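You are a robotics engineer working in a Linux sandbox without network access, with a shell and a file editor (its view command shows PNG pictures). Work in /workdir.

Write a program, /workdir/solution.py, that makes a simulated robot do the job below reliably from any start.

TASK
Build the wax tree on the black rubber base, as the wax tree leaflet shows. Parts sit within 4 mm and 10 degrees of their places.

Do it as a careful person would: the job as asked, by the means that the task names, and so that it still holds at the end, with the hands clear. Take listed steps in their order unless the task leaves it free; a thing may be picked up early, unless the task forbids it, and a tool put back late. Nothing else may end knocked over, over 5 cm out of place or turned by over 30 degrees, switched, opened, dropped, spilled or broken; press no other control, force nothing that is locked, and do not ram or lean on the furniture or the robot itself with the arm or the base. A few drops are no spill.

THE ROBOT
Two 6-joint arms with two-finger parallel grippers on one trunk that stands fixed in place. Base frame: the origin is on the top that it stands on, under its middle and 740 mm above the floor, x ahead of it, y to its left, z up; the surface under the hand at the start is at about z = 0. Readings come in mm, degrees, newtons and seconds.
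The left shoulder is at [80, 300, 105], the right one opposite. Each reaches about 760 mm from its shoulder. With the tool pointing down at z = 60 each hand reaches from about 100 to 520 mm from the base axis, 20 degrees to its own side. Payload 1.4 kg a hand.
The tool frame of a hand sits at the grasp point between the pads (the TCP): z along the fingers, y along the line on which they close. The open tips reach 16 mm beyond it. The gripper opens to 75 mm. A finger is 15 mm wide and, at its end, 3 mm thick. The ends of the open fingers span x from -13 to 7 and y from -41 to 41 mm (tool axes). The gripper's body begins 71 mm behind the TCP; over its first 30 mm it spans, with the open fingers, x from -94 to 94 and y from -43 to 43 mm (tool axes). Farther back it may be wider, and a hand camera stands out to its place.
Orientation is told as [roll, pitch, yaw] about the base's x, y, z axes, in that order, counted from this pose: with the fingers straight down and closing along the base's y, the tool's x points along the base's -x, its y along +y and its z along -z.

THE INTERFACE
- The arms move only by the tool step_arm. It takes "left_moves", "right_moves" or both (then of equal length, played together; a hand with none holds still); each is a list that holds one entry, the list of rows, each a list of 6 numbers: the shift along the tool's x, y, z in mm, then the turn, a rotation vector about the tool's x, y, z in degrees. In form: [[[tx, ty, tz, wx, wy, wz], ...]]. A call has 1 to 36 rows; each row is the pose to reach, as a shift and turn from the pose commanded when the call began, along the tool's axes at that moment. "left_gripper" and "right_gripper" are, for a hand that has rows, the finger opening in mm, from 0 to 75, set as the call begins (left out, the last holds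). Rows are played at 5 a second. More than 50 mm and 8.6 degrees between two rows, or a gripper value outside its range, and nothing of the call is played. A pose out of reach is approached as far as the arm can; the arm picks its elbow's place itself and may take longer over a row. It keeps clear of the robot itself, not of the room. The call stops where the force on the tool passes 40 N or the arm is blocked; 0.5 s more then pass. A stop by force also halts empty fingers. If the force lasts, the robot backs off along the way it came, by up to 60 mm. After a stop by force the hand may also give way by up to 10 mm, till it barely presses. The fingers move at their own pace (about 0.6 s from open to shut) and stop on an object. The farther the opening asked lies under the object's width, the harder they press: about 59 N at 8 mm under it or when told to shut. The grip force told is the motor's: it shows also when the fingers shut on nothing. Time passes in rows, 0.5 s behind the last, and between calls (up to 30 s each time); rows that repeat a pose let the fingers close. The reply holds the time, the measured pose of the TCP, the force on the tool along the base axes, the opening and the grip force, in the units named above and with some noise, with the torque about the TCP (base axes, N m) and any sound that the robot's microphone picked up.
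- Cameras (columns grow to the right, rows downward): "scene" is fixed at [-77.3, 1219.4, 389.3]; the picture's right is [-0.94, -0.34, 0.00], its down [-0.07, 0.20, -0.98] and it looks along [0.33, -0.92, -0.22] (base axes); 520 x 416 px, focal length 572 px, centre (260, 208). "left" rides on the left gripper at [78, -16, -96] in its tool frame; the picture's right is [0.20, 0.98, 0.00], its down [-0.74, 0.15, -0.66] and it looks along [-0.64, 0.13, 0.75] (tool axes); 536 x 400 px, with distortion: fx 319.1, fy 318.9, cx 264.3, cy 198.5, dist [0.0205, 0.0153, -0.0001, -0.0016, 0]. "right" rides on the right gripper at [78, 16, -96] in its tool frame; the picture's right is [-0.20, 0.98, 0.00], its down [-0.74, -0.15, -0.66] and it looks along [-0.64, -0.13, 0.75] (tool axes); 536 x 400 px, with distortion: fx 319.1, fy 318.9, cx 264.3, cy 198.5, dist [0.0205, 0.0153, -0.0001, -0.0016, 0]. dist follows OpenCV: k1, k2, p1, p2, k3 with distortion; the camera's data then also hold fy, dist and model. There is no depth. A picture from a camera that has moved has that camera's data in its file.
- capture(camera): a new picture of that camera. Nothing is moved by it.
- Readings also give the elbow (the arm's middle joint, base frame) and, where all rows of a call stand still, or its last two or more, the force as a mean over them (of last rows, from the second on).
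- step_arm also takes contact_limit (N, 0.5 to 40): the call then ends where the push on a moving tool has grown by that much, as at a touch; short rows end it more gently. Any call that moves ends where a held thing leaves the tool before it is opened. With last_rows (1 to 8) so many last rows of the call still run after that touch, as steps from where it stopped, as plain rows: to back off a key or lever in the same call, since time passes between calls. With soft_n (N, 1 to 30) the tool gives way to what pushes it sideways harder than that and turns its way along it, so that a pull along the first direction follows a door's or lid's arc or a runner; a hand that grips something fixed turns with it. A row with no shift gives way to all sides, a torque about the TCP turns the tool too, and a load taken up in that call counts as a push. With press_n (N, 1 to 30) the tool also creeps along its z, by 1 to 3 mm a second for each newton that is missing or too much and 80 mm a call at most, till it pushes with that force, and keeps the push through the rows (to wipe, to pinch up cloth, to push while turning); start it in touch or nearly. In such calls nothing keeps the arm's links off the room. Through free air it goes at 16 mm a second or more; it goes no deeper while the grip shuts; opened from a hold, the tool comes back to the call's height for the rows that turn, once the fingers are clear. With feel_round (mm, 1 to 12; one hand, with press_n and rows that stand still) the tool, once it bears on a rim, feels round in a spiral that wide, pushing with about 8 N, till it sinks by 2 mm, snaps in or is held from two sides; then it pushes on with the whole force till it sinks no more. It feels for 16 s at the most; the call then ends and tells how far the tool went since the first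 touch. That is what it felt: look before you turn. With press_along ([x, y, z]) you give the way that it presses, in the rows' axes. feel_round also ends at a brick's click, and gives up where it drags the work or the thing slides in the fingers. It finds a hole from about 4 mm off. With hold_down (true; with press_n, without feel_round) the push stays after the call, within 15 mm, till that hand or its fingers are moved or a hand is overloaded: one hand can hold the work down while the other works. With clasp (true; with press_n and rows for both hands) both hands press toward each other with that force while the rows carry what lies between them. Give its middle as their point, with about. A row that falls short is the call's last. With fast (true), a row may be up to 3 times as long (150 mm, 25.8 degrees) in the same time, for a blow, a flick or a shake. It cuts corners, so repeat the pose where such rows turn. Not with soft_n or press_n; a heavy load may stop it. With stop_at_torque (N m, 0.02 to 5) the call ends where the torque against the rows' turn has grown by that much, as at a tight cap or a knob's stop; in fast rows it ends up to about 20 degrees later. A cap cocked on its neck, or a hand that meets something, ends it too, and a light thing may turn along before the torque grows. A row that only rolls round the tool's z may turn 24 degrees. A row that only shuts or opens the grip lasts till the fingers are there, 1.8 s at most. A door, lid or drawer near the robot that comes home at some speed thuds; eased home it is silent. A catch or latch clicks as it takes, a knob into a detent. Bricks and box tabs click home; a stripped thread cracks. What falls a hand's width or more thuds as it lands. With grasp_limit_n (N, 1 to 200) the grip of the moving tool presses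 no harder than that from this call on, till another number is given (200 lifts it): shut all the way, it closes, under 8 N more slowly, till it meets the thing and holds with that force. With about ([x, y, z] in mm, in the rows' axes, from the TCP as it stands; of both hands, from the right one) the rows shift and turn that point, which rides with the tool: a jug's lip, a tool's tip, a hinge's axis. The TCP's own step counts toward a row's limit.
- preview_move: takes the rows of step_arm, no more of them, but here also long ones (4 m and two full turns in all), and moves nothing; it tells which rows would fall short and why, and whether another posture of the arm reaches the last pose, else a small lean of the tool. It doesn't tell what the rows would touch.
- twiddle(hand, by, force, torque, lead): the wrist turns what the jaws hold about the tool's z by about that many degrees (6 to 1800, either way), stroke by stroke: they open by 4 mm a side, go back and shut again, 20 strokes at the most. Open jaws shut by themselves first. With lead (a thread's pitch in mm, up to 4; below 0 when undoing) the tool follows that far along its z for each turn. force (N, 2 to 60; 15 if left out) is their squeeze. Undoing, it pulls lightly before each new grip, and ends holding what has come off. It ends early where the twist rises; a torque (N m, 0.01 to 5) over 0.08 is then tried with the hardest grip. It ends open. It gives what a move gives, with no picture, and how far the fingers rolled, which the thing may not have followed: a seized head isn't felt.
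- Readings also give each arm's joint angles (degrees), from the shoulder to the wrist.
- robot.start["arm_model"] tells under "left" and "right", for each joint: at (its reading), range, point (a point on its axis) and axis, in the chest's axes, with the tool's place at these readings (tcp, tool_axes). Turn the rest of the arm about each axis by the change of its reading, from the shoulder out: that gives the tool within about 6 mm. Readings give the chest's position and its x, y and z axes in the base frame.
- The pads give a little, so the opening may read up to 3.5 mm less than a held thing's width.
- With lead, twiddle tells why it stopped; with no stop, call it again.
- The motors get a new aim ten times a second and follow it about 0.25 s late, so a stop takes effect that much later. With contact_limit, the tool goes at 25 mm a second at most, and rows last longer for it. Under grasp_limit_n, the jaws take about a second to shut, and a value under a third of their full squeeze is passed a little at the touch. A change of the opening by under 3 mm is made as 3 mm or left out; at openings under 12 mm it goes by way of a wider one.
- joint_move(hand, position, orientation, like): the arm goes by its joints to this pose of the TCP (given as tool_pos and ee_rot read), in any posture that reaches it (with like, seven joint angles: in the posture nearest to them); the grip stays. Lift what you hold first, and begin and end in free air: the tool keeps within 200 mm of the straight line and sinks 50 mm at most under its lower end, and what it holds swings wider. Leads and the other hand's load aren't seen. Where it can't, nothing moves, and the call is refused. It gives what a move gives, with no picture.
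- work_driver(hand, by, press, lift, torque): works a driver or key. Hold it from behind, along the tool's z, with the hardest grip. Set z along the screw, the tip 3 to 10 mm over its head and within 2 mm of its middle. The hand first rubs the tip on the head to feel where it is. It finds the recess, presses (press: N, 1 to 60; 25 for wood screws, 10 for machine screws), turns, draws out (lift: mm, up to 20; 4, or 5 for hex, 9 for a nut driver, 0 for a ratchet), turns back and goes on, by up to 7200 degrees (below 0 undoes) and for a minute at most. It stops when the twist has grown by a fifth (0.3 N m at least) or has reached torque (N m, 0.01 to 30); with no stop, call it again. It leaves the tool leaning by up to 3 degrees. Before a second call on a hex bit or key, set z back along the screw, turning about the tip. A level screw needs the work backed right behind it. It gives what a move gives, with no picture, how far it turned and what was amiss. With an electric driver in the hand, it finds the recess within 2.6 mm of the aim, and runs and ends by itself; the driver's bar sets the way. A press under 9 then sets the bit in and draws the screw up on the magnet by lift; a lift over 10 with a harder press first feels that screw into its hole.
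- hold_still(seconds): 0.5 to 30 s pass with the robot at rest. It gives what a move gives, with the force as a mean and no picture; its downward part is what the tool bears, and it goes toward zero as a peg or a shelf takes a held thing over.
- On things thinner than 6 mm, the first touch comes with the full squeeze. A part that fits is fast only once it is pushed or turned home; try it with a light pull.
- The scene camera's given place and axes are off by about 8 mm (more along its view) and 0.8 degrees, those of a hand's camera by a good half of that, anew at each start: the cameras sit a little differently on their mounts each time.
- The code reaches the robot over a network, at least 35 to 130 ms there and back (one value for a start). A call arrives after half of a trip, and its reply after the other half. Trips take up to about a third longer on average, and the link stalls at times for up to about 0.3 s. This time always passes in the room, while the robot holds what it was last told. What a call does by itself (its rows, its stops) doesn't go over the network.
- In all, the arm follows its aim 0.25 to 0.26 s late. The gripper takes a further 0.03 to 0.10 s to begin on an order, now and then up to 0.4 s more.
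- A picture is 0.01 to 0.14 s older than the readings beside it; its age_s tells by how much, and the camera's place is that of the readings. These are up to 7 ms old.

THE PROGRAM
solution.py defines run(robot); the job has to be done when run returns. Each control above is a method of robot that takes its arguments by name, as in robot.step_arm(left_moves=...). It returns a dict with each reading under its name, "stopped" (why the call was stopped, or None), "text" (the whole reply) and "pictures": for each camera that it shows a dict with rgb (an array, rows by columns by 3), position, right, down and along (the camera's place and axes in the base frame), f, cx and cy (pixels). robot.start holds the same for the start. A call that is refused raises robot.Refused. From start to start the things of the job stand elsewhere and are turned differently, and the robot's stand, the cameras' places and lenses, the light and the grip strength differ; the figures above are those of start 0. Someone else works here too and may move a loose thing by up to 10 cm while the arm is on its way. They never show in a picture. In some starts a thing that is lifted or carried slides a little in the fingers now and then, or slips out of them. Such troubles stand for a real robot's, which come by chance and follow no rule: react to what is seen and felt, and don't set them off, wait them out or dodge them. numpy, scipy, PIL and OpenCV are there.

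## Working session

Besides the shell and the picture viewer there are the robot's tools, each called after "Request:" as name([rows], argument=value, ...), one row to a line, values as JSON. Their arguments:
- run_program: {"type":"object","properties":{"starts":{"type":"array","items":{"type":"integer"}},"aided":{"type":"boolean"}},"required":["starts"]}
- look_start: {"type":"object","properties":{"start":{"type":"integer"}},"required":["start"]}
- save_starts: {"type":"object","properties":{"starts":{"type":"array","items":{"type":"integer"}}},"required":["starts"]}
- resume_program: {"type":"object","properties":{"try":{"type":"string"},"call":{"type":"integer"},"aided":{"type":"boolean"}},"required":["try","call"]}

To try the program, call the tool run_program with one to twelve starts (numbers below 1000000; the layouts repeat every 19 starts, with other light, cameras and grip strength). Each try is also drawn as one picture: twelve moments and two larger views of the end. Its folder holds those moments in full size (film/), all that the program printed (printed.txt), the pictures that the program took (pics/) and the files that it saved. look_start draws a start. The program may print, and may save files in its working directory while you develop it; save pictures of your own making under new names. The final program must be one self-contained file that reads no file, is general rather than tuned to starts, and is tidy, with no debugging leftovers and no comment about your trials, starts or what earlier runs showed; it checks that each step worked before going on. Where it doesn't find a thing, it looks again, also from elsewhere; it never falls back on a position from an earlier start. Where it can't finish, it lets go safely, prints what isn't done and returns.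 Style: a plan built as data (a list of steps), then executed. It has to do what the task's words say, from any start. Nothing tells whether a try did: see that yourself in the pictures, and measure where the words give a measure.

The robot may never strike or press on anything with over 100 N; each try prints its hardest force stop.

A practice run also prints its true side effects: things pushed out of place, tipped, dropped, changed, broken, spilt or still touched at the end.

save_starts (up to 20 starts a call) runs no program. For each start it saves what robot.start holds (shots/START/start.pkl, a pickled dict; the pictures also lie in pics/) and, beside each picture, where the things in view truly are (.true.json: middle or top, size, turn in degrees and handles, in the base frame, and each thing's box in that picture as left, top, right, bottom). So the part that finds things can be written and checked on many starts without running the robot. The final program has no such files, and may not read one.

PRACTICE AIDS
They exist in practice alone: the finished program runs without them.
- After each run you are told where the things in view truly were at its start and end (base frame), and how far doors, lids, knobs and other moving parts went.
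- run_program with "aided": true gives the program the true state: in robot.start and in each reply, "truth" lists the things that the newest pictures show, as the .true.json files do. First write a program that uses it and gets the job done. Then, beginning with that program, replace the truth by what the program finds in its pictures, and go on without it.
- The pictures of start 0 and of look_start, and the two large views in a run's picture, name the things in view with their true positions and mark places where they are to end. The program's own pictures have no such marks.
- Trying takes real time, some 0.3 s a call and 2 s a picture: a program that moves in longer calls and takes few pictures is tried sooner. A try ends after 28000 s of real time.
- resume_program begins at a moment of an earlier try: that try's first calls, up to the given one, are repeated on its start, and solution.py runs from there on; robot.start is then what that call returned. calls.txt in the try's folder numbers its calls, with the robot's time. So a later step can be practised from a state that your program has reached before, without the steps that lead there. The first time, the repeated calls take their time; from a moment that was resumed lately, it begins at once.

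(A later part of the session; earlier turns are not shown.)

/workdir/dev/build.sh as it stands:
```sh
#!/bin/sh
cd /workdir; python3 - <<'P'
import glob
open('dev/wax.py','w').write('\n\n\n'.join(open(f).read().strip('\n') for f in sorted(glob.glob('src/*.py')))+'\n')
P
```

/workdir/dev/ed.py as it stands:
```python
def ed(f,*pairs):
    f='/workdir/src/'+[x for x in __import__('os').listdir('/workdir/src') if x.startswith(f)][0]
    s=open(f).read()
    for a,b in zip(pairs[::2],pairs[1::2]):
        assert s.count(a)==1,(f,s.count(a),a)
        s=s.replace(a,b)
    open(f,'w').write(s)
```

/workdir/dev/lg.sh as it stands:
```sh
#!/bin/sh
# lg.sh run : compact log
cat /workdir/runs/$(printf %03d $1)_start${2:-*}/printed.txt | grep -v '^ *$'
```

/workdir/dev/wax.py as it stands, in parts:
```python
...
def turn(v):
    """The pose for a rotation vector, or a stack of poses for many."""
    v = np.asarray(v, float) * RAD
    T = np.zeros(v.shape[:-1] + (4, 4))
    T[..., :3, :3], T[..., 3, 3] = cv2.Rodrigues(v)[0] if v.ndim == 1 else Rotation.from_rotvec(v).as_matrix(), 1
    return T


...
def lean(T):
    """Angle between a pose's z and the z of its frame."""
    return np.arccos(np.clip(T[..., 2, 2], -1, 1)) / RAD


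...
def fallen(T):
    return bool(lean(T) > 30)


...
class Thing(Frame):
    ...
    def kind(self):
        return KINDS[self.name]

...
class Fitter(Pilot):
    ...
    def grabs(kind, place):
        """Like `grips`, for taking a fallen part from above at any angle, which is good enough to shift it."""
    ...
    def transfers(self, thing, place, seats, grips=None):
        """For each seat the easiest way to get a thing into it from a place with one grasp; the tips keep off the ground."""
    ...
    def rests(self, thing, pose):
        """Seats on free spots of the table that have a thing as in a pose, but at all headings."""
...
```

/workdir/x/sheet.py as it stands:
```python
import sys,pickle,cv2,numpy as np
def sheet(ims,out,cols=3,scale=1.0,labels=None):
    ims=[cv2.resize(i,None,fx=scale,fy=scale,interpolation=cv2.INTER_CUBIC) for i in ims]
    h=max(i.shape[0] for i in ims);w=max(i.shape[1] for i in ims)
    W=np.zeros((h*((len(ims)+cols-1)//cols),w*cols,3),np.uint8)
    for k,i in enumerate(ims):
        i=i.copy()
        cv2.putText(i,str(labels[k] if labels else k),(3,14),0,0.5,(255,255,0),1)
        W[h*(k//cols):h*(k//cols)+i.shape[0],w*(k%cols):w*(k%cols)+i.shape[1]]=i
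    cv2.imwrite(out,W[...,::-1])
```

```bash
cd /workdir; ls runs/053_start108 | head -20; ls runs/053_start108/pics | wc -l; grep -E 'NEW|TREE|Trying' runs/053_start108/printed.txt | sed -E 's/look ([lr]).*NEW/look \1 NEW/' | cut -c1-170 | head -50; cat dev/t9.sh; cat dev/stray.py
```

```text
calls.txt
ck_364.pkl
ck_440.pkl
ck_512.pkl
ck_544.pkl
ck_602.pkl
ck_657.pkl
ck_679.pkl
film
film.png
looks.pkl
moves.pkl
o_0336_l_.jpg
o_0338_l_.jpg
o_0340_l_.jpg
o_0342_l_.jpg
o_0344_l_.jpg
o_0346_l_.jpg
o_0348_l_.jpg
o_0350_l_.jpg
334
336 t512.5 look l NEW ['ring(309.4,58.1,4.6 y-108 l87.2 e1 m0)']
342 t529.0 look l NEW ['ring(287.6,49.4,0.1 y-73 l59.1 e1 m0)']
344 t535.6 look l NEW ['ring(303.1,64.1,-2.4 y-78 l60.0 e1 m0)'] LOST ['ring(287.6,49.4,0.1 y-73 l59.2 e1 m1)']
346 t543.6 look l NEW ['ring(298.0,40.1,-14.5 y-62 l66.9 e1 m0)'] LOST ['ring(303.0,64.1,-2.4 y-78 l60.0 e1 m1)']
358 t579.9 look l NEW ['ring(289.4,58.9,12.6 y-56 l74.5 e1 m0)']
364 t597.3 look l NEW ['ring(307.8,59.0,13.4 y-121 l99.3 e1 m0)']
TREE bu +0/0 | wh -2/0 | ri -0/0 +2/0
411 t660.2 look l NEW ['ring(294.2,51.0,-4.2 y-39 l57.2 e1 m0)']
421 t679.9 look l NEW ['ring(303.1,59.3,-0.4 y-84 l65.7 e1 m0)']
423 t683.9 look l NEW ['ring(300.8,31.3,-16.6 y-48 l79.2 e1 m0)'] LOST ['ring(303.1,59.4,-0.4 y-84 l65.7 e1 m1)']
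434 t708.0 look l NEW ['ring(309.0,52.6,3.5 y-118 l88.5 e1 m0)']
436 t711.5 look l NEW ['ring(300.3,32.4,-20.6 y-59 l73.6 e1 m0)'] LOST ['ring(309.0,52.6,3.5 y-118 l88.5 e1 m1)']
440 t721.7 look r NEW ['ring(290.3,110.0,16.4 y-167 l125.2 e1 m0)']
TREE bu -0/0 | wh -2/1 | ri +0/0 +2/7 -1/2
479 t769.7 look r NEW ['ring(296.9,90.9,6.3 y-41 l81.7 e1 m0)']
481 t775.2 look r NEW ['ring(268.8,96.5,-5.0 y102 l65.0 e1 m0)'] LOST ['ring(296.9,90.9,6.3 y-41 l81.7 e1 m1)']
483 t780.9 look r NEW ['ring(293.1,92.1,3.7 y142 l75.2 e1 m0)'] LOST ['ring(268.8,96.5,-5.0 y102 l65.0 e1 m1)']
487 t789.0 look r NEW ['ring(270.2,93.6,-2.2 y92 l64.6 e1 m0)']
512 t844.8 look r NEW ['ring(290.8,96.4,9.1 y159 l90.5 e1 m0)']
TREE bu -0/0 | wh -2/0 | ri +0/0 -1/7 -1/1 -1/0
Trying again: no way is seen to set the rings into the first wheel.
516 t847.6 look r NEW ['ring(291.3,97.3,9.2 y160 l92.5 e1 m0)']
524 t865.0 look l NEW ['ring(296.2,33.2,-13.4 y-57 l74.8 e1 m0)'] LOST ['ring(291.3,97.3,9.2 y160 l92.5 e1 m1)']
529 t874.7 look r NEW ['ring(288.2,109.8,10.5 y-168 l113.2 e1 m0)']
531 t877.7 look l NEW ['ring(304.2,59.6,-2.9 y-84 l64.3 e1 m0)'] LOST ['ring(288.2,109.8,10.5 y-168 l113.2 e1 m1)']
542 t903.0 look l NEW ['ring(287.8,48.6,1.7 y-77 l58.3 e1 m0)']
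TREE bu +0/0 | wh -3/0 | ri +0/0 -2/7 -1/1 -1/0
Trying again: the ring is not where it should be.
554 t929.8 look l NEW ['ring(303.1,59.4,-0.0 y-85 l66.0 e1 m0)']
556 t933.6 look l NEW ['ring(299.3,33.8,-13.2 y-51 l78.8 e1 m0)'] LOST ['ring(303.1,59.4,-0.0 y-85 l66.0 e1 m1)']
558 t937.0 look l NEW ['ring(301.0,58.6,-6.2 y-78 l57.0 e1 m0)'] LOST ['ring(299.3,33.8,-13.2 y-51 l78.7 e1 m1)']
560 t941.4 look l NEW ['ring(299.8,83.4,9.2 y-55 l79.8 e1 m0)'] LOST ['ring(301.0,58.6,-6.2 y-78 l57.0 e1 m1)']
562 t945.0 look l NEW ['ring(301.2,64.1,-8.1 y-74 l50.8 e1 m0)'] LOST ['ring(299.8,83.4,9.2 y-55 l79.8 e1 m1)']
571 t963.9 look l NEW ['ring(296.5,32.4,-9.8 y-40 l78.3 e1 m0)']
573 t967.8 look l NEW ['ring(304.4,58.4,-2.9 y-85 l65.6 e1 m0)'] LOST ['ring(296.5,32.4,-9.8 y-40 l78.3 e1 m1)']
576 t974.9 look r NEW ['ring(270.1,94.7,2.7 y85 l73.1 e1 m0)'] LOST ['ring(304.4,58.4,-2.9 y-85 l65.6 e1 m1)']
594 t1006.7 look r NEW ['ring(260.7,56.1,6.7 y132 l80.7 e1 m0)']
598 t1015.0 look l NEW ['ring(299.5,48.4,-2.0 y-76 l70.0 e1 m0)'] LOST ['ring(260.6,56.1,6.7 y132 l80.7 e1 m1)']
602 t1022.7 look l NEW ['ring(282.8,65.2,13.6 y-51 l62.5 e1 m0)']
TREE bu -0/0 | wh +3/0 | ri +0/0 -2/7 -1/1 -1/0
Trying again: no way is seen to set the rings into the first wheel.
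608 t1029.1 look l NEW ['ring(305.1,40.0,-3.9 y-84 l81.1 e1 m0)']
612 t1037.0 look l NEW ['ring(300.5,64.6,-7.5 y-72 l50.9 e1 m0)']
614 t1040.5 look l NEW ['ring(287.5,55.8,5.5 y-45 l58.2 e1 m0)'] LOST ['ring(300.5,64.6,-7.5 y-72 l50.9 e1 m1)']
618 t1047.9 look l NEW ['ring(300.5,57.8,-3.6 y-80 l59.0 e1 m0)']
620 t1052.1 look l NEW ['ring(306.6,70.1,11.0 y-88 l88.8 e1 m0)'] LOST ['ring(300.5,57.8,-3.6 y-80 l59.0 e1 m1)']
622 t1055.4 look l NEW ['ring(300.5,58.9,-6.2 y-77 l55.9 e1 m0)'] LOST ['ring(306.6,70.1,11.0 y-88 l88.8 e1 m1)']
624 t1059.0 look l NEW ['ring(298.2,34.7,-11.0 y-43 l78.8 e1 m0)'] LOST ['ring(300.5,58.9,-6.2 y-77 l55.9 e1 m1)']
628 t1065.6 look l NEW ['ring(299.4,48.7,-1.9 y-78 l69.7 e1 m0)']
630 t1069.7 look l NEW ['ring(299.1,74.6,-6.2 y-64 l48.3 e1 m0)'] LOST ['ring(299.4,48.7,-1.9 y-78 l69.7 e1 m1)']
(OMP_NUM_THREADS=1 python3 t9.py '046*' '044_start6*' 044_start70 > /tmp/a1.txt 2>&1 &  OMP_NUM_THREADS=1 python3 t9.py '044_start7[1-7]' > /tmp/a2.txt 2>&1; wait)
cat /tmp/a1.txt /tmp/a2.txt | awk '{n=$NF;$NF="";c[$0]+=n} END{for(k in c)print k,c[k]}' | sort | paste - - - -
import sys,glob
from util import *
# true places of parts that are off the tree at the end, and when they were in view
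r,s=sys.argv[1].split(':');run=glob.glob(f'/workdir/runs/{int(r):03d}_start{s}')[0]
lo=int(sys.argv[2]);name=sys.argv[3];seen={}
for e in records(run+'/looks.pkl'):
    if e['n']<lo: continue
    for t in e['truth'] or []:
        if name in t['name'] and 'board' not in t['name']:
            c=np.array(t['centre'])
            if c[2]<19.5 or 24.6<c[2]<30 or 20.6<c[2]<23.4: seen.setdefault(tuple((c/3).round().astype(int)*3),[t,[]])[1].append(f"{e['n']}{e['side'][0]}")
for k,(t,v) in seen.items(): print(t['centre'],t.get('size'),len(v),' '.join(v[:14]),'...',v[-1])
```

```bash
cd /workdir; cat src/b_shapes.py; cat dev/util.py
```

```text
# ---------------------------------------------------------------- solids

class Shape:
    """A solid made of convex pieces, each given by its corners."""

    def __init__(self, pieces):
        self.points = np.vstack(pieces)
        bounds = np.cumsum([0] + [len(piece) for piece in pieces])
        self.pieces = [slice(a, b) for a, b in zip(bounds, bounds[1:])]
        planes, ends, sides = [], [], []
        for piece in self.pieces:
            hull = ConvexHull(self.points[piece])
            normals = hull.equations[:, :3]
            face, other = np.repeat(np.arange(len(normals)), 3), hull.neighbors.ravel()
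            crease = (face < other) & ((normals[face] * normals[other]).sum(1) < 1 - 1e-7)
            ends.append(hull.simplices[:, [[1, 2], [0, 2], [0, 1]]].reshape(-1, 2)[crease] + piece.start)
            sides.append(np.stack([normals[face[crease]], normals[other[crease]]], 1))
            planes.append(np.unique(hull.equations.round(5), axis=0))
        self.ends, self.sides = np.vstack(ends), np.vstack(sides)
        self.planes = np.vstack(planes).astype(np.float32)
        self.first_planes = np.cumsum([0] + [len(p) for p in planes[:-1]])
        self.middle = (self.points.min(0) + self.points.max(0)) / 2
        self.radius = norm(self.points - self.middle, axis=1).max()

    def hit(self, eye, rays):
        """How far each ray goes from the eye till it meets the solid."""
        reach = np.full(len(rays), np.inf)
        to = self.middle - eye
        near = to @ to - (rays @ to) ** 2 < self.radius ** 2
        if near.any():
            rate = self.planes[:, :3] @ rays[near].T.astype(np.float32)
            rate[rate == 0] = 1e-9
            t = -(self.planes @ np.r_[eye, 1]).astype(np.float32)[:, None] / rate
            enter = np.maximum.reduceat(np.where(rate < 0, t, 0), self.first_planes)
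            leave = np.minimum.reduceat(np.where(rate > 0, t, np.inf), self.first_planes)
            reach[near] = np.where(enter < leave, enter, np.inf).min(0)
        return reach

    def outline(self, eye, step, grazing):
        """Points on the pieces' outlines, `step` radians apart as the eye sees them, and their outward normals.
        A flat top is left out if it is seen at less than the grazing angle."""
        a, b = self.points[self.ends[:, 0]], self.points[self.ends[:, 1]]
        facing = (self.sides * unit(eye - a)[:, None]).sum(2)
        on = (facing.prod(1) < 0) & ~((self.sides[..., 2] > 0.9999) & (facing > 0) & (facing < grazing)).any(1)
        a, b = a[on], b[on]
        across = np.cross(unit(a - eye), unit(b - eye))
        outward = unit(across) * np.sign((across * self.sides[on].sum(1)).sum(1))[:, None]
        length = norm(across, axis=1)
        total = np.cumsum(length)
        at = np.arange(step / 2, length.sum() - 1e-9, step)
        i = np.searchsorted(total, at)
        share = ((total[i] - at) / length[i])[:, None]
        return a[i] * share + b[i] * (1 - share), outward[i]

    def wire(self, step):
        """Points along all edges, no farther apart than a step."""
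        points = [np.linspace(a, b, 2 + int(norm(a - b) / step)) for a, b in self.points[self.ends]]
        return np.unique(np.vstack(points).round(3), axis=0)

    def distance(self, points):
        """A lower bound of each point's distance from the solid."""
        beyond = self.planes[:, :3] @ points.T.astype(np.float32) + self.planes[:, 3:]
        return np.min([piece.max(0) for piece in np.split(beyond, self.first_planes[1:])], axis=0)


def lathe(profile, sides=20):
    angles = np.arange(sides) * 2 * np.pi / sides
    widen = 1 + (np.pi / sides) ** 2 / 6
    return np.array([[widen * r * np.cos(a), widen * r * np.sin(a), z] for r, z in profile for a in angles])


def slab(polygon, half):
    return np.array([[x, y, z] for x, z in polygon for y in (-half, half)])


def bevelled(outer, inner, half, bevel):
    return np.vstack([slab(outer, half - bevel), slab(inner, half)])


def arc(radius, height, angles):
    return np.c_[radius * np.sin(np.radians(angles)), height - radius * np.cos(np.radians(angles))]


def band(outer, inner, half, bevel):
    inset = unit(outer - inner) * bevel
    pairs = [slice(i, i + 2) for i in range(len(outer) - 1)]
    return [bevelled(np.r_[outer[p], inner[p]], np.r_[(outer - inset)[p], (inner + inset)[p]], half, bevel) for p in pairs]


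# ---------------------------------------------------------------- the kit
# A part's frame has its origin at the part's lower end and its z upward along the tree; flat parts lie in its x-z plane.

Kind = namedtuple('Kind', 'colour shape balls period foot lying grips depth')
Grip = namedtuple('Grip', 'height width headings cost')
Kind.__doc__ = """balls: spheres that wrap it; period: the turn after which it looks the same (0: round); foot: its height
where it is kept; lying: its tilts and rolls when it has fallen over; depth: how far it slides into or onto its seat."""

SPOKES = [turn(72 * k * Z) for k in range(5)]
CUP_CIRCLE = 31
ALL_ROUND = ()
SHEET = shift(44.5 * Z) @ turn(-60 * Y)  # the leaflet is told by the black disc in its lower right corner
SHEET_CORNERS = carry(SHEET, np.array([(-51, -85, 0), (251, -85, 0), (251, 335, 0), (-51, 335, 0)]))
LEAFLET = Shape([np.r_[SHEET_CORNERS, grid([168], (-85, 335), [0])]])


def peg(top):
    return lathe([(5, top - 12), (5, top - 1.5), (3.7, top)])


def stem(top):
    return lathe([(1.5, 0), (2.05, 0.7), (2.05, top)], 12)


def wheel_pieces():
    cup = lathe([(5, 0), (5, 12.4)], 16) + CUP_CIRCLE * Y
    spoke = carry(turn(-90 * X), lathe([(2.75, 7), (2.75, 28)], 12)) + 3 * Z
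    return [lathe([(9.5, 0), (9.5, 46)], 28), peg(57)] + [carry(T, piece) for T in SPOKES for piece in (cup, spoke)]


def ring_pieces():
    angles = np.linspace(0, 360, 21)
    head = bevelled(grid((-5.56, 5.56), (34.94, 37.56)), grid((-5.15, 5.15), (35.35, 37.15)), 4.18, 0.41)
    return [stem(15.8), head] + band(arc(11.05, 25.84, angles), arc(8.73, 25.84, angles), 3.02, 0.69)


def crescent_pieces():
    span = np.linspace(-1, 1, 13)
    return [stem(15.7)] + band(arc(11.51, 26.2, 110.9 * span), arc(7.49, 27.56, 102.5 * span), 2.91, 0.31)


def drop_pieces():
    side = [(6.79, 18.4), (8.6, 24.52), (7.15, 27.83)]
    polygon = np.array([(0, 14.17), (0, 37.74)] + side + [(-x, z) for x, z in side])
    return [stem(16.2), bevelled(polygon, polygon - 0.5 * unit(polygon - [0, 24]), 2.93, 0.5)]


def star_pieces():
    rays = [slab(np.r_[arc(16.6, 30.1, [a]), arc(7.5, 30.1, [a - 36, a + 36, a + 180])], 2.9) for a in range(180, 540, 72)]
    return [lathe([(9.5, 0), (9.5, 15.2)], 28), lathe([(4, 14), (4, 30)], 12)] + rays


def mirrored(balls):
    return np.array([(side * x, 0, z, radius) for x, z, radius in balls for side in ((-1, 1) if x else (0,))], float)


def pattern(colour, pieces, balls, face_height, widest_height, width):
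    grips = [Grip(face_height, 6, (0, 180), 0), Grip(widest_height, width, (90, 270), 25)]
    return Kind(colour, Shape(pieces), mirrored(balls + [(0, 3, 3), (0, 10, 4)]), 180, 5, [(90, 0), (71, 90)], grips, 9)


KINDS = {
    'base': Kind('black', Shape([lathe([(55.2, 0), (55.2, 18)], 64), lathe([(14, 17), (9, 26)])]),
                 np.array([(0, 0, 15, 12)] + [(x, y, 7, 13) for x, y in arc(45, 0, range(0, 360, 24))]), 0, 0, [], [], 0),
    'leaflet': Kind('black', Shape([carry(SHEET, lathe([(34.5, 0), (34.5, 0.1)], 48))]),
                    np.c_[np.vstack(np.linspace(SHEET_CORNERS[:3], SHEET_CORNERS[1:], 9)), [8] * 27], 360, 0, [], [], 0),
    'button': Kind('red', Shape([lathe([(3.8, 0), (4.95, 1.4), (4.95, 19)]), lathe([(9.5, 18), (9.5, 30)], 28), peg(41)]),
                   mirrored([(0, 6, 6.5), (0, 24, 11), (0, 36, 6)]), 0, 0, [(90, 0)],
                   [Grip(25, 19, ALL_ROUND, 0), Grip(32, 19, ALL_ROUND, 8)], 18),
    'wheel': Kind('red', Shape(wheel_pieces()),
                  np.array([(0, 0, z, 10.5) for z in (9, 19, 29, 40)] + [(0, 0, 52, 6)]
                           + [(*carry(T, CUP_CIRCLE * Y + 6 * Z), 7.5) for T in SPOKES]), 72, 0, [(120, 0)],
                  [Grip(34, 19, ALL_ROUND, 0), Grip(44, 19, ALL_ROUND, 5)], 11),
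    'star': Kind('pink', Shape(star_pieces()), mirrored([(0, 8, 11), (6, 22, 7), (9, 33, 7), (0, 41, 6)]), 180, 0,
                 [(90, 0), (97, 35), (97, -35)],
                 [Grip(29, 7, (0, 180), 0), Grip(9, 19, (-22, 22, 158, 202), 8), Grip(33, 30, (90, 270), 20)], 11),
    'ring': pattern('blue', ring_pieces(), [(5.5, 21, 6), (5.5, 32, 6)], 28, 25.8, 22),
    'crescent': pattern('green', crescent_pieces(), [(8, 26, 5), (4, 19, 5)], 21.5, 26, 23),
    'drop': pattern('yellow', drop_pieces(), [(4, 23, 5.5), (0, 32, 5.5)], 25, 24.5, 17),
}
BOARD = Shape([grid((-15, 15), (-15, 15), (0, 15.5))])  # the bit of its board round a pattern's stem
import sys,pickle,time,re
sys.path.insert(0,'/workdir/x');sys.path.insert(0,'/workdir/dev')
import wax
from wax import *
from sheet import sheet
np.set_printoptions(precision=2,suppress=True,linewidth=200)
def overlay(W,arm,pic,sc=2,gamma=.8):
    im=cv2.resize((255*(pic.rgb.clip(0,255)/255)**gamma).astype(np.uint8),None,fx=sc,fy=sc,interpolation=cv2.INTER_CUBIC)
    hands,things=W.solids(arm)
    for t,s in list(things.items())+[(None,h) for h in hands]:
        P,N=pic.contour(s,W.hiding(arm,t) if t else [])
        c=(255,128,0) if t is None else (255,0,255) if t.misses else (0,255,255) if t.proven else (255,255,255)
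        for u in((pic.pixels(carry(s.pose,P))+.5)*sc).astype(int): im[u[1],u[0]]=c;im[u[1],u[0]-1]=c
    return im[::-1,::-1].copy()
def desc(t):
    T=t.place();return f"{t.name}({T[0,3]:.1f},{T[1,3]:.1f},{T[2,3]:.1f} y{heading(T[:3,0]):.0f} l{lean(T):.1f} e{len(t.sights)} m{len(t.misses)})"
class Rec:
    """robot proxy that counts calls and logs replies"""
    def __init__(s,robot):
        s._r=robot;s.start=robot.start;s.Refused=robot.Refused;s.n=0;s.last=robot.start;s.log=[];s.t0=time.time();s.truth=None;s.where={}
    def __getattr__(s,name):
        if name.startswith('_'): raise AttributeError(name)
        def f(**k):
            s.n+=1;r=getattr(s._r,name)(**k)
            if name!='capture': s.last=r
            else: s.truth=r.get('truth')
            ex={a:b for a,b in r.items() if not a.startswith(('left','right','chest','truth','pictures','text','time_s')) and b}
            if ex: print('   !!',s.n,name,ex)
            tx=[l for l in r['text'].splitlines() if not l.startswith(('left_','right_','chest','time_s','truth'))]
            key=re.sub(r'[-0-9.]','',str(tx)[:150])
            if tx and name=='step_arm' and (key not in s.where or 'short' in key): print('   !!',s.n,str(tx)[:400]);s.where[key]=1
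            for t in r.get('truth') or []:
                if 'base' in t['name'] or 'board' in t['name']:
                    p=np.array(t['centre']);q=s.where.get(t['name'],p)
                    if norm(p-q)>1.9: print('   !! moved',s.n,t['name'],q,p)
                    s.where[t['name']]=p
            return r
        return f
    def __getstate__(s): return {'n':s.n}
def snap(W,arm,tag):
    cv2.imwrite(f'o_{W.robot.n:04d}_{arm.side[0]}_{tag}.jpg',overlay(W,arm,W.lastpic)[...,::-1],[1,92])
_cap=World.capture
def cap(s,arm):
    World.lastpic=_cap(s,arm);return World.lastpic
World.capture=cap
def save(W,extra=None):
    pickle.dump((W,extra),open(f'ck_{W.robot.n}.pkl','wb'));print('CHECKPOINT',W.robot.n)
class _Any(tuple):
    def __new__(c,*a): return tuple.__new__(c,a)
class _U(pickle.Unpickler):
    def find_class(s,m,n): return _Any if n=='Step' else super().find_class(m,n)
def unpickle(path):
    W,extra=_U(open(path,'rb')).load();W.plan=wax.PLAN;W.__dict__.setdefault('touch_ups',Counter());W.__dict__.setdefault('dead_ends',Counter());W.__dict__.setdefault('sweeps',Counter());W.__dict__.setdefault('reopened',set());[(a.__dict__.setdefault('trail',[]),a.__dict__.setdefault('strays',np.zeros(6))) for a in W.arms];W.arms[0].mate,W.arms[1].mate=W.arms[::-1];return W,extra
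def load(path,R):
    W,extra=unpickle(path);R.n=W.robot.n;W.robot=R
    for a in W.arms: a.robot=R
    return W,extra
def tree(W):
    o=[]
    for st in PLAN:
        sit=sorted(W.sitting(st).items(),key=lambda p:heading(p[1].pose[:3,3]))
        if sit: o.append(st.part[:2]+' '+' '.join((lambda f:f"{f.twist:+.0f}/{f.tilt:.0f}"+(f"(b{f.beside:.1f} h{f.height:.1f})" if max(f.beside,abs(f.height))>1.5 else ''))(seat.offset(t))+'?'*len(t.misses) for t,seat in sit))
    print('TREE',' | '.join(o))
def instrument(R,every=True):
    ol=World.look;oln=World.learn;ot=World.track;notes=[]
    def learn(s,rates,fit,floor):
        o=oln(s,rates,fit,floor);notes.append(f'{fit.share:.2f}/{fit.count}/{o[1]:.0f}');return o
    def track(s,p,arm,t,*a):
        M,H=t.seen_from(arm.camera);sg=np.sqrt(np.linalg.eigvalsh((H@s.belief.spread@H.T)[:2,:2])[-1])
        n=len(notes);r=ot(s,p,arm,t,*a)
        if len(notes)>n and t.kind.foot and sg>5: notes[-1]+=f'~{sg:.0f}'
        if len(notes)>n: notes[-1]=t.name[:2]+('*' if t.parent and not isinstance(t.parent,Thing) else '')+notes[-1]
        elif r is False: notes.append(t.name[:2]+'MISS')
        return r
    def look(s,arm,explore=False,steady=()):
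        notes.clear();before=list(s.things);seen=ol(s,arm,explore,steady)
        o=f"{R.n} t{R.last['time_s']} look {arm.side[0]} "+' '.join(notes)
        new=[desc(t) for t in s.things if t not in before];lost=[desc(t) for t in before if t not in s.things]
        if new:o+=f' NEW {new}'
        if lost:o+=f' LOST {lost}'
        print(o)
        f=getattr(World,'focus',None)
        if f and f[0] in s.things:
            t,seat=f;M,H=t.seen_from(seat.parent);print('      in seat',six_of(inv(seat.place())@t.place()),'sd',np.sqrt(np.diag(H@s.belief.spread@H.T))[:3],'on',six_of(seat.parent.place()) if seat.parent else '')
        if every: snap(s,arm,'')
        back=inv(arm.camera.place())
        pickle.dump(dict(n=R.n,truth=R.truth,side=arm.side,cam=arm.camera.place(),tools=[(back@a.tool.place(),a.opening) for a in s.arms],things=[(t.name,back@t.place(),seen.get(t),len(t.misses)) for t in s.things]),open('looks.pkl','ab'))
        return seen
    World.look=look;World.learn=learn;World.track=track
    on=Arm.nudge;og=Arm.glide;ogr=Arm.grip;op=Arm.play;om=Arm.mend;osk=Arm.sink;opr=Arm.press;oput=Fitter.put
    def nudge(a,c):
        q=a.joints;tag[0]='nudge';on(a,c);print('      nudge',c,'got',a.joints-q)
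    def glide(a,g,*b,**k):
        tag[0]='glide'
        try: og(a,g,*b,**k)
        finally: print('      glide',a.side,g.round(),'err',a.joints-g,a.tool.place()[:3,3].round(),'F',a.force)
    def mend(a,g,r):
        print('      error',r@(g-a.joints));return om(a,g,r)
    def grip(a,*b,**k):
        tag[0]='grip';ogr(a,*b,**k);print('      grip',b,a.opening,R.last[a.side+'_gripper_force'])
    def sink(a,p,d):
        q=a.joints;tag[0]='sink';osk(a,p,d);print(f'      SINK {d:.1f}',a.joints-q,'F',a.force)
    def press(a,g,p,f):
        q=a.joints;tag[0]='press';opr(a,g,p,f);print('      PRESS',f,g-q,'got',a.joints-q,'F',R.log[-2]['F'])
    def play(a,rows,*b,**k):
        e=dict(n=R.n,side=a.side,tag=tag[0],q0=a.joints,aim0=a.aim,rows=np.vstack(rows),held=a.held and a.held.name)
        op(a,rows,*b,**k);e.update(q1=a.joints,F=a.force);R.log.append(e);pickle.dump(e,open('moves.pkl','ab'))
    def put(s,arm,seat,*b):
        World.focus=(arm.held,seat)
        try: return oput(s,arm,seat,*b)
        finally: World.focus=None
    opick=Fitter.approach;oadv=Builder.advance
    def pick(s,arm,t,g,w,*a):
        print('PICK',R.n,arm.side,desc(t),'width',w,'tilt %.0f'%((180-lean(g))*-np.sign(g[2,0])));opick(s,arm,t,g,w,*a)
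    def advance(s,step):
        save(s);tree(s)
        return oadv(s,step)
    ost=Fitter.straighten
    def straighten(s,arm,t,g,w,seat):
        print('STRAIGHTEN',R.n,t.name,np.array(seat.offset(t)))
        World.focus=(t,seat)
        try: ost(s,arm,t,g,w,seat)
        finally: World.focus=None;print('STRAIGHTENED',R.n,t.name,np.array(seat.offset(t)))
    Fitter.straighten=straighten
    ors=World.respin
    def respin(s,p,t,*a):
        q=t.pose;r=ors(s,p,t,*a)
        if r: print('RESPIN',R.n,t.name,six_of(inv(q)@t.pose)[3:])
        return r
    World.respin=respin
    opk=Fitter.pick
    def pk(s,arm,t,g,w): opk(s,arm,t,g,w);print('in hand',six_of(t.pose@g))
    Fitter.pick=pk
    och=Builder.choose
    def choose(s,*a):
        t=time.time();r=och(s,*a);print('choose cost %.0f'%r.cost,'relay' if r.seat and not r.seat.parent else '','%.1f s'%(time.time()-t));return r
    Builder.choose=choose
    osw=Fitter.sweep
    def sweep(s,t):
        t0=time.time();b=min(s.strokes(t),key=lambda k:k[0],default=None)
        print('   !! SWEEP',R.n,desc(t),b and (round(b[0]) if b[0]<1e9 else 'inf',b[1].side,b[2][:3,3].round(),b[3][:3,3].round(),round(180-lean(b[2]))),'%.1f s'%(time.time()-t0))
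        return osw(s,t)
    Fitter.sweep=sweep
    Fitter.approach=pick;Builder.advance=advance
    tag=[''];Arm.nudge=nudge;Arm.glide=glide;Arm.grip=grip;Arm.play=play;Arm.mend=mend;Arm.sink=sink;Arm.press=press;Fitter.put=put
def records(path):
    f=open(path,'rb')
    while True:
        try: yield pickle.load(f)
        except EOFError: return
```

```bash
cd /workdir/dev; cat sh.py; python3 sh.py 53:108 3 0.5 344 346 364 440 481 512; OMP_NUM_THREADS=1 python3 stray.py 53:108 334 ring; OMP_NUM_THREADS=1 python3 stray.py 53:108 334 base
```

```text
import sys,glob,cv2
sys.path.insert(0,'/workdir/x')
from sheet import sheet
# usage: sh.py run:start cols scale n1 n2 ... (or a-b)
r,s=(sys.argv[1].split(':')+['*'])[:2]
run=glob.glob(f'/workdir/runs/{int(r):03d}_start{s}')[0]
allf={int(f.split('/o_')[1][:4]):f for f in glob.glob(run+'/o_*')}
ns=[]
for a in sys.argv[4:]:
    lo,hi=(a.split('-')*2)[:2];ns+=[n for n in sorted(allf) if int(lo)<=n<=int(hi)]
sheet([cv2.imread(allf[n])[...,::-1] for n in ns],'/workdir/v/a.png',int(sys.argv[2]),float(sys.argv[3]),[str(n) for n in ns])
[282.0, 73.0, 19.0] [21.0, 8.0, 38.0] 164 336l 338l 340l 342l 344l 346l 348l 350l 352l 354l 356l 358l 360l 362l ... 679l
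[349.0, 88.0, 13.0] [110.0, 110.0, 26.0] 164 336l 338l 340l 342l 344l 346l 348l 350l 352l 354l 356l 358l 360l 362l ... 679l
```

View /workdir/v/a.png

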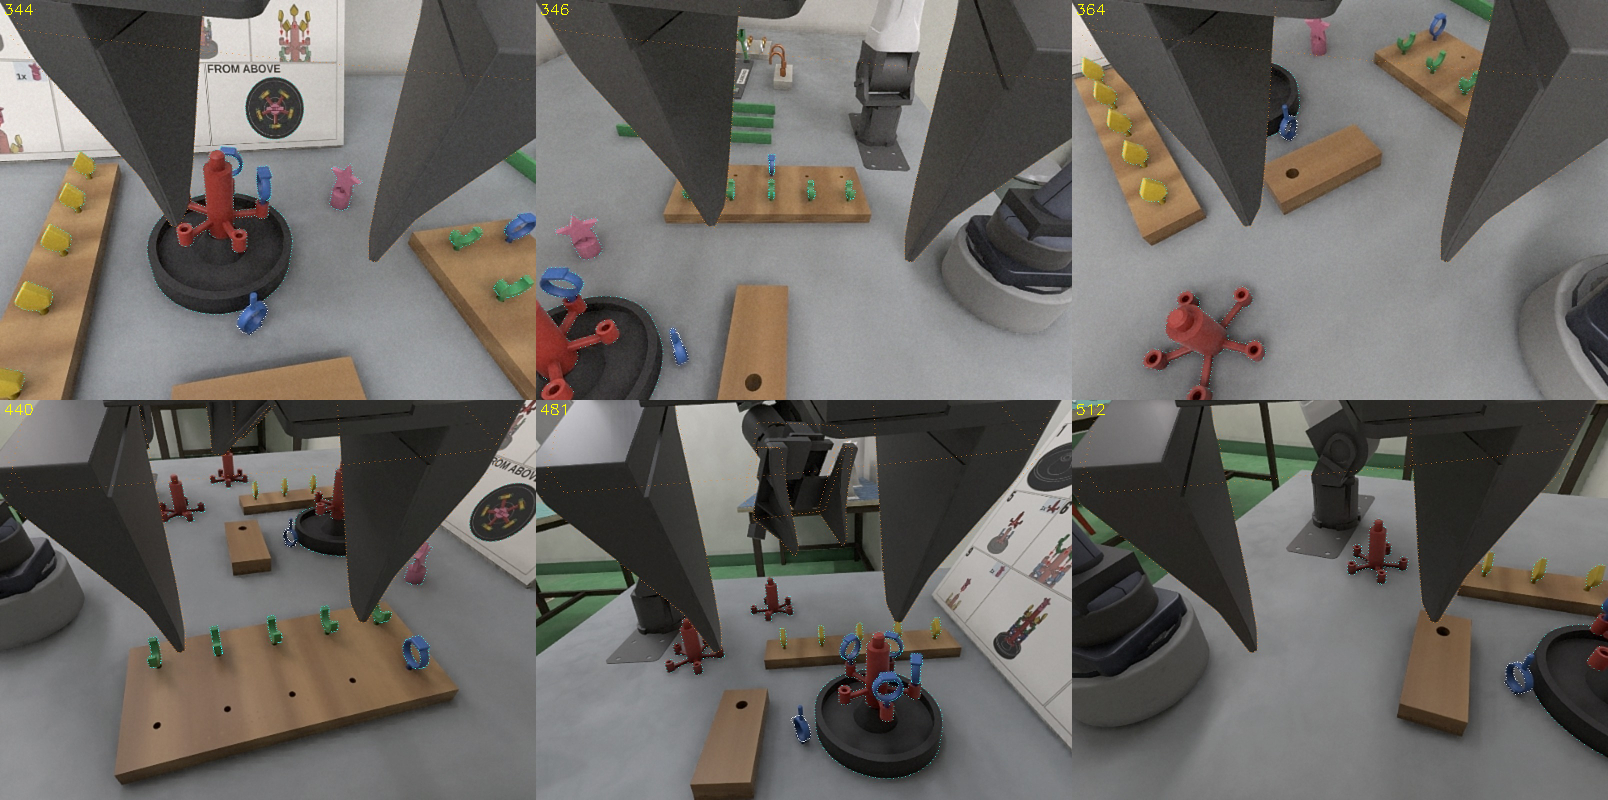

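```bash
cd /workdir; cat src/a_geometry.py; cat dev/ed.py; cat dev/drops.py
```

```text
"""Builds the wax tree on the rubber base.

The arms are soft and their readings are off by degrees, so all is done by eye: the outlines of the parts are fitted in
the hand cameras' pictures, one Kalman filter holds the parts' poses and the arms' errors, and a hand is nudged until the
part that it holds is seen to be in place. Lengths are in mm, angles in degrees.
"""
import itertools
from collections import Counter, namedtuple
from contextlib import suppress

import cv2
import numpy as np
from scipy.linalg import block_diag
from scipy.sparse.csgraph import dijkstra
from scipy.spatial import ConvexHull
from scipy.spatial.distance import cdist
from scipy.spatial.transform import Rotation


class Trouble(Exception):
    """A step did not work out."""


class Astray(Trouble):
    """A hand did not quite get to its goal."""


# ---------------------------------------------------------------- geometry

X, Y, Z = np.eye(3)
RAD = np.pi / 180
norm, inv = np.linalg.norm, np.linalg.inv


def unit(v):
    return v / np.maximum(norm(v, axis=-1, keepdims=True), 1e-9)


def wrap(angle, period=360):
    return (angle + period / 2) % period - period / 2


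def heading(v):
    return np.arctan2(v[..., 1], v[..., 0]) / RAD


def shift(v):
    """The pose for a shift, or a stack of poses for many."""
    T = np.zeros(np.shape(v)[:-1] + (4, 4)) + np.eye(4)
    T[..., :3, 3] = v
    return T


def turn(v):
    """The pose for a rotation vector, or a stack of poses for many."""
    v = np.asarray(v, float) * RAD
    T = np.zeros(v.shape[:-1] + (4, 4))
    T[..., :3, :3], T[..., 3, 3] = cv2.Rodrigues(v)[0] if v.ndim == 1 else Rotation.from_rotvec(v).as_matrix(), 1
    return T


def motion(six):
    """The pose for a shift and a rotation vector."""
    T = turn(six[3:])
    T[:3, 3] = six[:3]
    return T


def six_of(T):
    return np.concatenate([T[..., :3, 3], Rotation.from_matrix(T[..., :3, :3]).as_rotvec() / RAD], axis=-1)


def carry(T, points):
    """Points moved by a pose, or by each pose of a stack."""
    if T.ndim == 2:
        return points @ T[:3, :3].T + T[:3, 3]
    return points @ T[:, :3, :3].transpose(0, 2, 1) + T[:, None, :3, 3]


def adjoint(T):
    """Takes a small motion told in the frame T into the frame that T is told in."""
    R, (x, y, z) = T[:3, :3], T[:3, 3]
    A = np.zeros((6, 6))
    A[:3, :3] = A[3:, 3:] = R
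    A[:3, 3:] = np.array([[0, -z, y], [z, 0, -x], [-y, x, 0]]) @ R * RAD
    return A


def lean(T):
    """Angle between a pose's z and the z of its frame."""
    return np.arccos(np.clip(T[..., 2, 2], -1, 1)) / RAD


def slanted(T):
    return bool(lean(T) > 5)


def fallen(T):
    return bool(lean(T) > 30)


def variance(sigmas):
    return np.diag(np.square(sigmas, dtype=float))


def shift_variance(way):
    return np.pad(np.outer(way, way), (0, 3))


def level_variance(T, sigmas):
    """The covariance in the axes of T for deviations that are told along the table's axes."""
    back = block_diag(T[:3, :3].T, T[:3, :3].T)
    return back @ variance(sigmas) @ back.T


def grid(*axes):
    return np.array(list(itertools.product(*axes)), float)
def ed(f,*pairs):
    f='/workdir/src/'+[x for x in __import__('os').listdir('/workdir/src') if x.startswith(f)][0]
    s=open(f).read()
    for a,b in zip(pairs[::2],pairs[1::2]):
        assert s.count(a)==1,(f,s.count(a),a)
        s=s.replace(a,b)
    open(f,'w').write(s)
import random
def with_drops(R,picks,seed):
    """lets the part go in mid-carry at the given fresh picks"""
    rnd=random.Random(seed);opk=Fitter.pick;og=Arm.glide;seen=[];due=[]
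    def pick(s,arm,t,g,w):
        fresh=not t.parent and not fallen(t.pose)
        n=sum(len(s.sitting(st)) for st in PLAN)
        opk(s,arm,t,g,w)
        if fresh and n in picks and n not in seen:
            seen.append(n);due[:]=[arm]
    def glide(a,g,*b,**k):
        if due and a is due[0] and a.held:
            due.clear();og(a,a.joints+rnd.uniform(.25,.95)*(g-a.joints),*b,**k)
            print('   !! DROP',R.n,a.held.name,a.held.place()[:3,3]);a.grip(a.opening+12);raise Trouble('dropped on purpose')
        og(a,g,*b,**k)
    Fitter.pick=pick;Arm.glide=glide
```

```bash
cd /workdir/dev; cat > e52.py <<'EOF'
from ed import ed
ed('g_', '''        """The ways in which a kind stands or lies, or leans on something after a fall, each at many headings."""
''','''        """The ways in which a kind stands or lies, and after a fall leans or stands on its head, each at many headings."""
''',
'''        leaning = itertools.product((60, 90, 120) if kind.foot else (20, 60, 90, 120), range(0, kind.period or 1, 45))
''','''        leaning = [(180, 0), *itertools.product((60, 90, 120) if kind.foot else (20, 60, 90, 120), range(0, kind.period or 1, 45))]
''')
ed('i_','''        firsts = self.transfers(thing, place, self.rests(thing, place), fallen(place) and self.grabs(kind, place))
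''','''        rests = self.rests(thing, place if lean(place) < 150 else turn(90 * X))
        firsts = self.transfers(thing, place, rests, fallen(place) and self.grabs(kind, place))
''')
EOF
python3 e52.py && sh build.sh; wc -l wax.py
```

```text
2155 wax.py
```

Request:
resume_program(try="051_start108", call=334, aided=true)

```text
start 108: the program ran to its end; ended at 786 s after 190 calls; force stops 0; side effects: none; picture: runs/058_start108/film.png
truly, at the start (base frame, mm): rubber sprue base middle [349.0, 88.0, 13.0], turned -100.0 degrees; wax sprue button middle [191.0, -34.0, 21.0], turned -41.0 degrees; wax runner wheel middle [140.0, 201.0, 29.0], turned -47.0 degrees; wax ring pattern middle [136.0, -158.0, 24.0], turned -87.0 degrees; wax ring pattern middle [182.0, -155.0, 24.0], turned -87.0 degrees; wax ring pattern middle [228.0, -153.0, 24.0], turned -87.0 degrees; wax ring pattern middle [274.0, -150.0, 24.0], turned -87.0 degrees; wax runner wheel middle [232.0, 328.0, 29.0], turned 63.0 degrees; wax crescent pattern middle [133.0, -108.0, 20.0], turned -87.0 degrees; wax crescent pattern middle [179.0, -105.0, 20.0], turned -87.0 degrees; wax crescent pattern middle [225.0, -103.0, 20.0], turned -87.0 degrees; wax crescent pattern middle [271.0, -101.0, 20.0], turned -87.0 degrees; wax crescent pattern middle [317.0, -98.0, 20.0], turned -87.0 degrees; wax runner wheel middle [384.0, 316.0, 29.0], turned 95.0 degrees; wax drop pattern middle [258.0, 197.0, 24.0], turned -87.0 degrees; wax drop pattern middle [304.0, 199.0, 24.0], turned -87.0 degrees
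truly, at the end (base frame, mm): rubber sprue base middle [349.0, 88.0, 13.0], turned -100.0 degrees; wax sprue button middle [349.0, 88.0, 29.0], turned -2.0 degrees; wax runner wheel middle [140.0, 201.0, 29.0], turned -47.0 degrees; wax ring pattern middle [329.0, 111.0, 60.0], turned 37.0 degrees; wax ring pattern middle [349.0, 56.0, 60.0], turned -175.0 degrees; wax ring pattern middle [366.0, 115.0, 60.0], turned -31.0 degrees; wax ring pattern middle [378.0, 83.0, 60.0], turned -100.0 degrees; wax ring pattern middle [320.0, 74.0, 60.0], turned -70.0 degrees; wax runner wheel middle [232.0, 328.0, 29.0], turned 63.0 degrees; wax crescent pattern middle [134.0, -108.0, 20.0], turned -87.0 degrees; wax crescent pattern middle [179.0, -105.0, 20.0], turned -87.0 degrees; wax crescent pattern middle [225.0, -103.0, 20.0], turned -87.0 degrees; wax crescent pattern middle [317.0, -98.0, 20.0], turned -87.0 degrees; wax runner wheel middle [349.0, 85.0, 67.0], turned 5.0 degrees; wax drop pattern middle [258.0, 197.0, 24.0], turned -87.0 degrees; wax drop pattern middle [304.0, 199.0, 24.0], turned -87.0 degrees
```

```bash
cd /workdir; grep -E 'TREE|Trying|SWEEP|PICK|moved|Not done|Error|NEW|choose' runs/058_start108/printed.txt | sed -E 's/look ([lr]).*NEW/look \1 NEW/' | cut -c1-170 | tail -40; cat dev/sum.sh
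```

```text
336 t512.6 look l NEW ['ring(279.4,69.1,38.4 y120 l179.8 e1 m0)']
TREE bu +0/0 | wh -2/0 | ri -0/1 +2/0
   !! SWEEP 338 ring(279.5,69.2,38.0 y120 l178.9 e2 m0) (-18, 'left', array([269.,  87.,  19.]), array([290.,   8.,  19.]), 22) 0.7 s
346 t539.4 look l NEW ['ring(287.5,-33.1,3.2 y163 l87.7 e1 m0)']
TREE bu +0/0 | wh -2/0 | ri -0/1 +2/0
choose cost 58 relay 7.6 s
PICK 348 left ring(287.1,-33.1,4.0 y164 l87.1 e2 m0) width 22.352408387895593 tilt -87
Trying again: the ring is not where it should be.
TREE bu -0/0 | wh +3/0 | ri -0/1 +2/0
Trying again: the ring sits badly in the hand.
TREE bu -0/0 | wh +3/0 | ri -0/1 +2/0
TREE bu -0/0 | wh +3/0 | ri -0/1 +2/0
choose cost 54 relay 5.5 s
PICK 379 left ring(328.2,416.6,3.6 y-24 l87.0 e4 m0) width 22.12450182297539 tilt -87
TREE bu -0/0 | wh +3/0 | ri -0/1 +2/0
choose cost 44  5.7 s
PICK 398 left ring(316.9,419.8,3.5 y7 l86.9 e5 m0) width 22 tilt 55
TREE bu +0/0 | wh +1/0 | ri -0/1 +2/0 -1/4
choose cost 13  0.0 s
PICK 437 left ring(225.7,-156.8,5.0 y93 l0.2 e14 m0) width 6 tilt 30
TREE bu +0/0 | wh -1/0 | ri +0/0 +2/0 +0/7 -3/7
choose cost 11  0.0 s
PICK 485 right ring(317.6,-151.9,5.0 y93 l0.2 e10 m0) width 6 tilt 30
TREE bu -0/0 | wh -3/0 | ri -3/7 -1/6 +3/6 -0/6 -5/0
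SystemError: enough
#!/bin/sh
# sum.sh run [starts]: troubles only
r=$1; shift
for d in ${@:-$(ls -d /workdir/runs/$(printf %03d $r)_* | sed 's/.*start//' | sort -n)}; do echo "== $d  picks $(/workdir/dev/lg.sh $r $d | grep -c ^PICK)"
/workdir/dev/lg.sh $r $d | awk '/^[0-9]+ t/{n=$1} /^PICK/{p=$2" "$3" "substr($4,1,18)} /^Trying|^STRAIGHT|^RESPIN|^Traceback|Error|^wax.Trouble|!!|^Not done|^The /{print n" ["p"] "$0}' | cut -c1-170 | awk '{k=$0; sub(/^[^\]]*\]/,"",k); if(k==last){c++}else{if(c)print "   x"c+1; c=0; print}; last=k} END{if(c)print "   x"c+1}'; /workdir/dev/lg.sh $r $d | grep ^TREE | tail -1 | cut -c1-400; done
```

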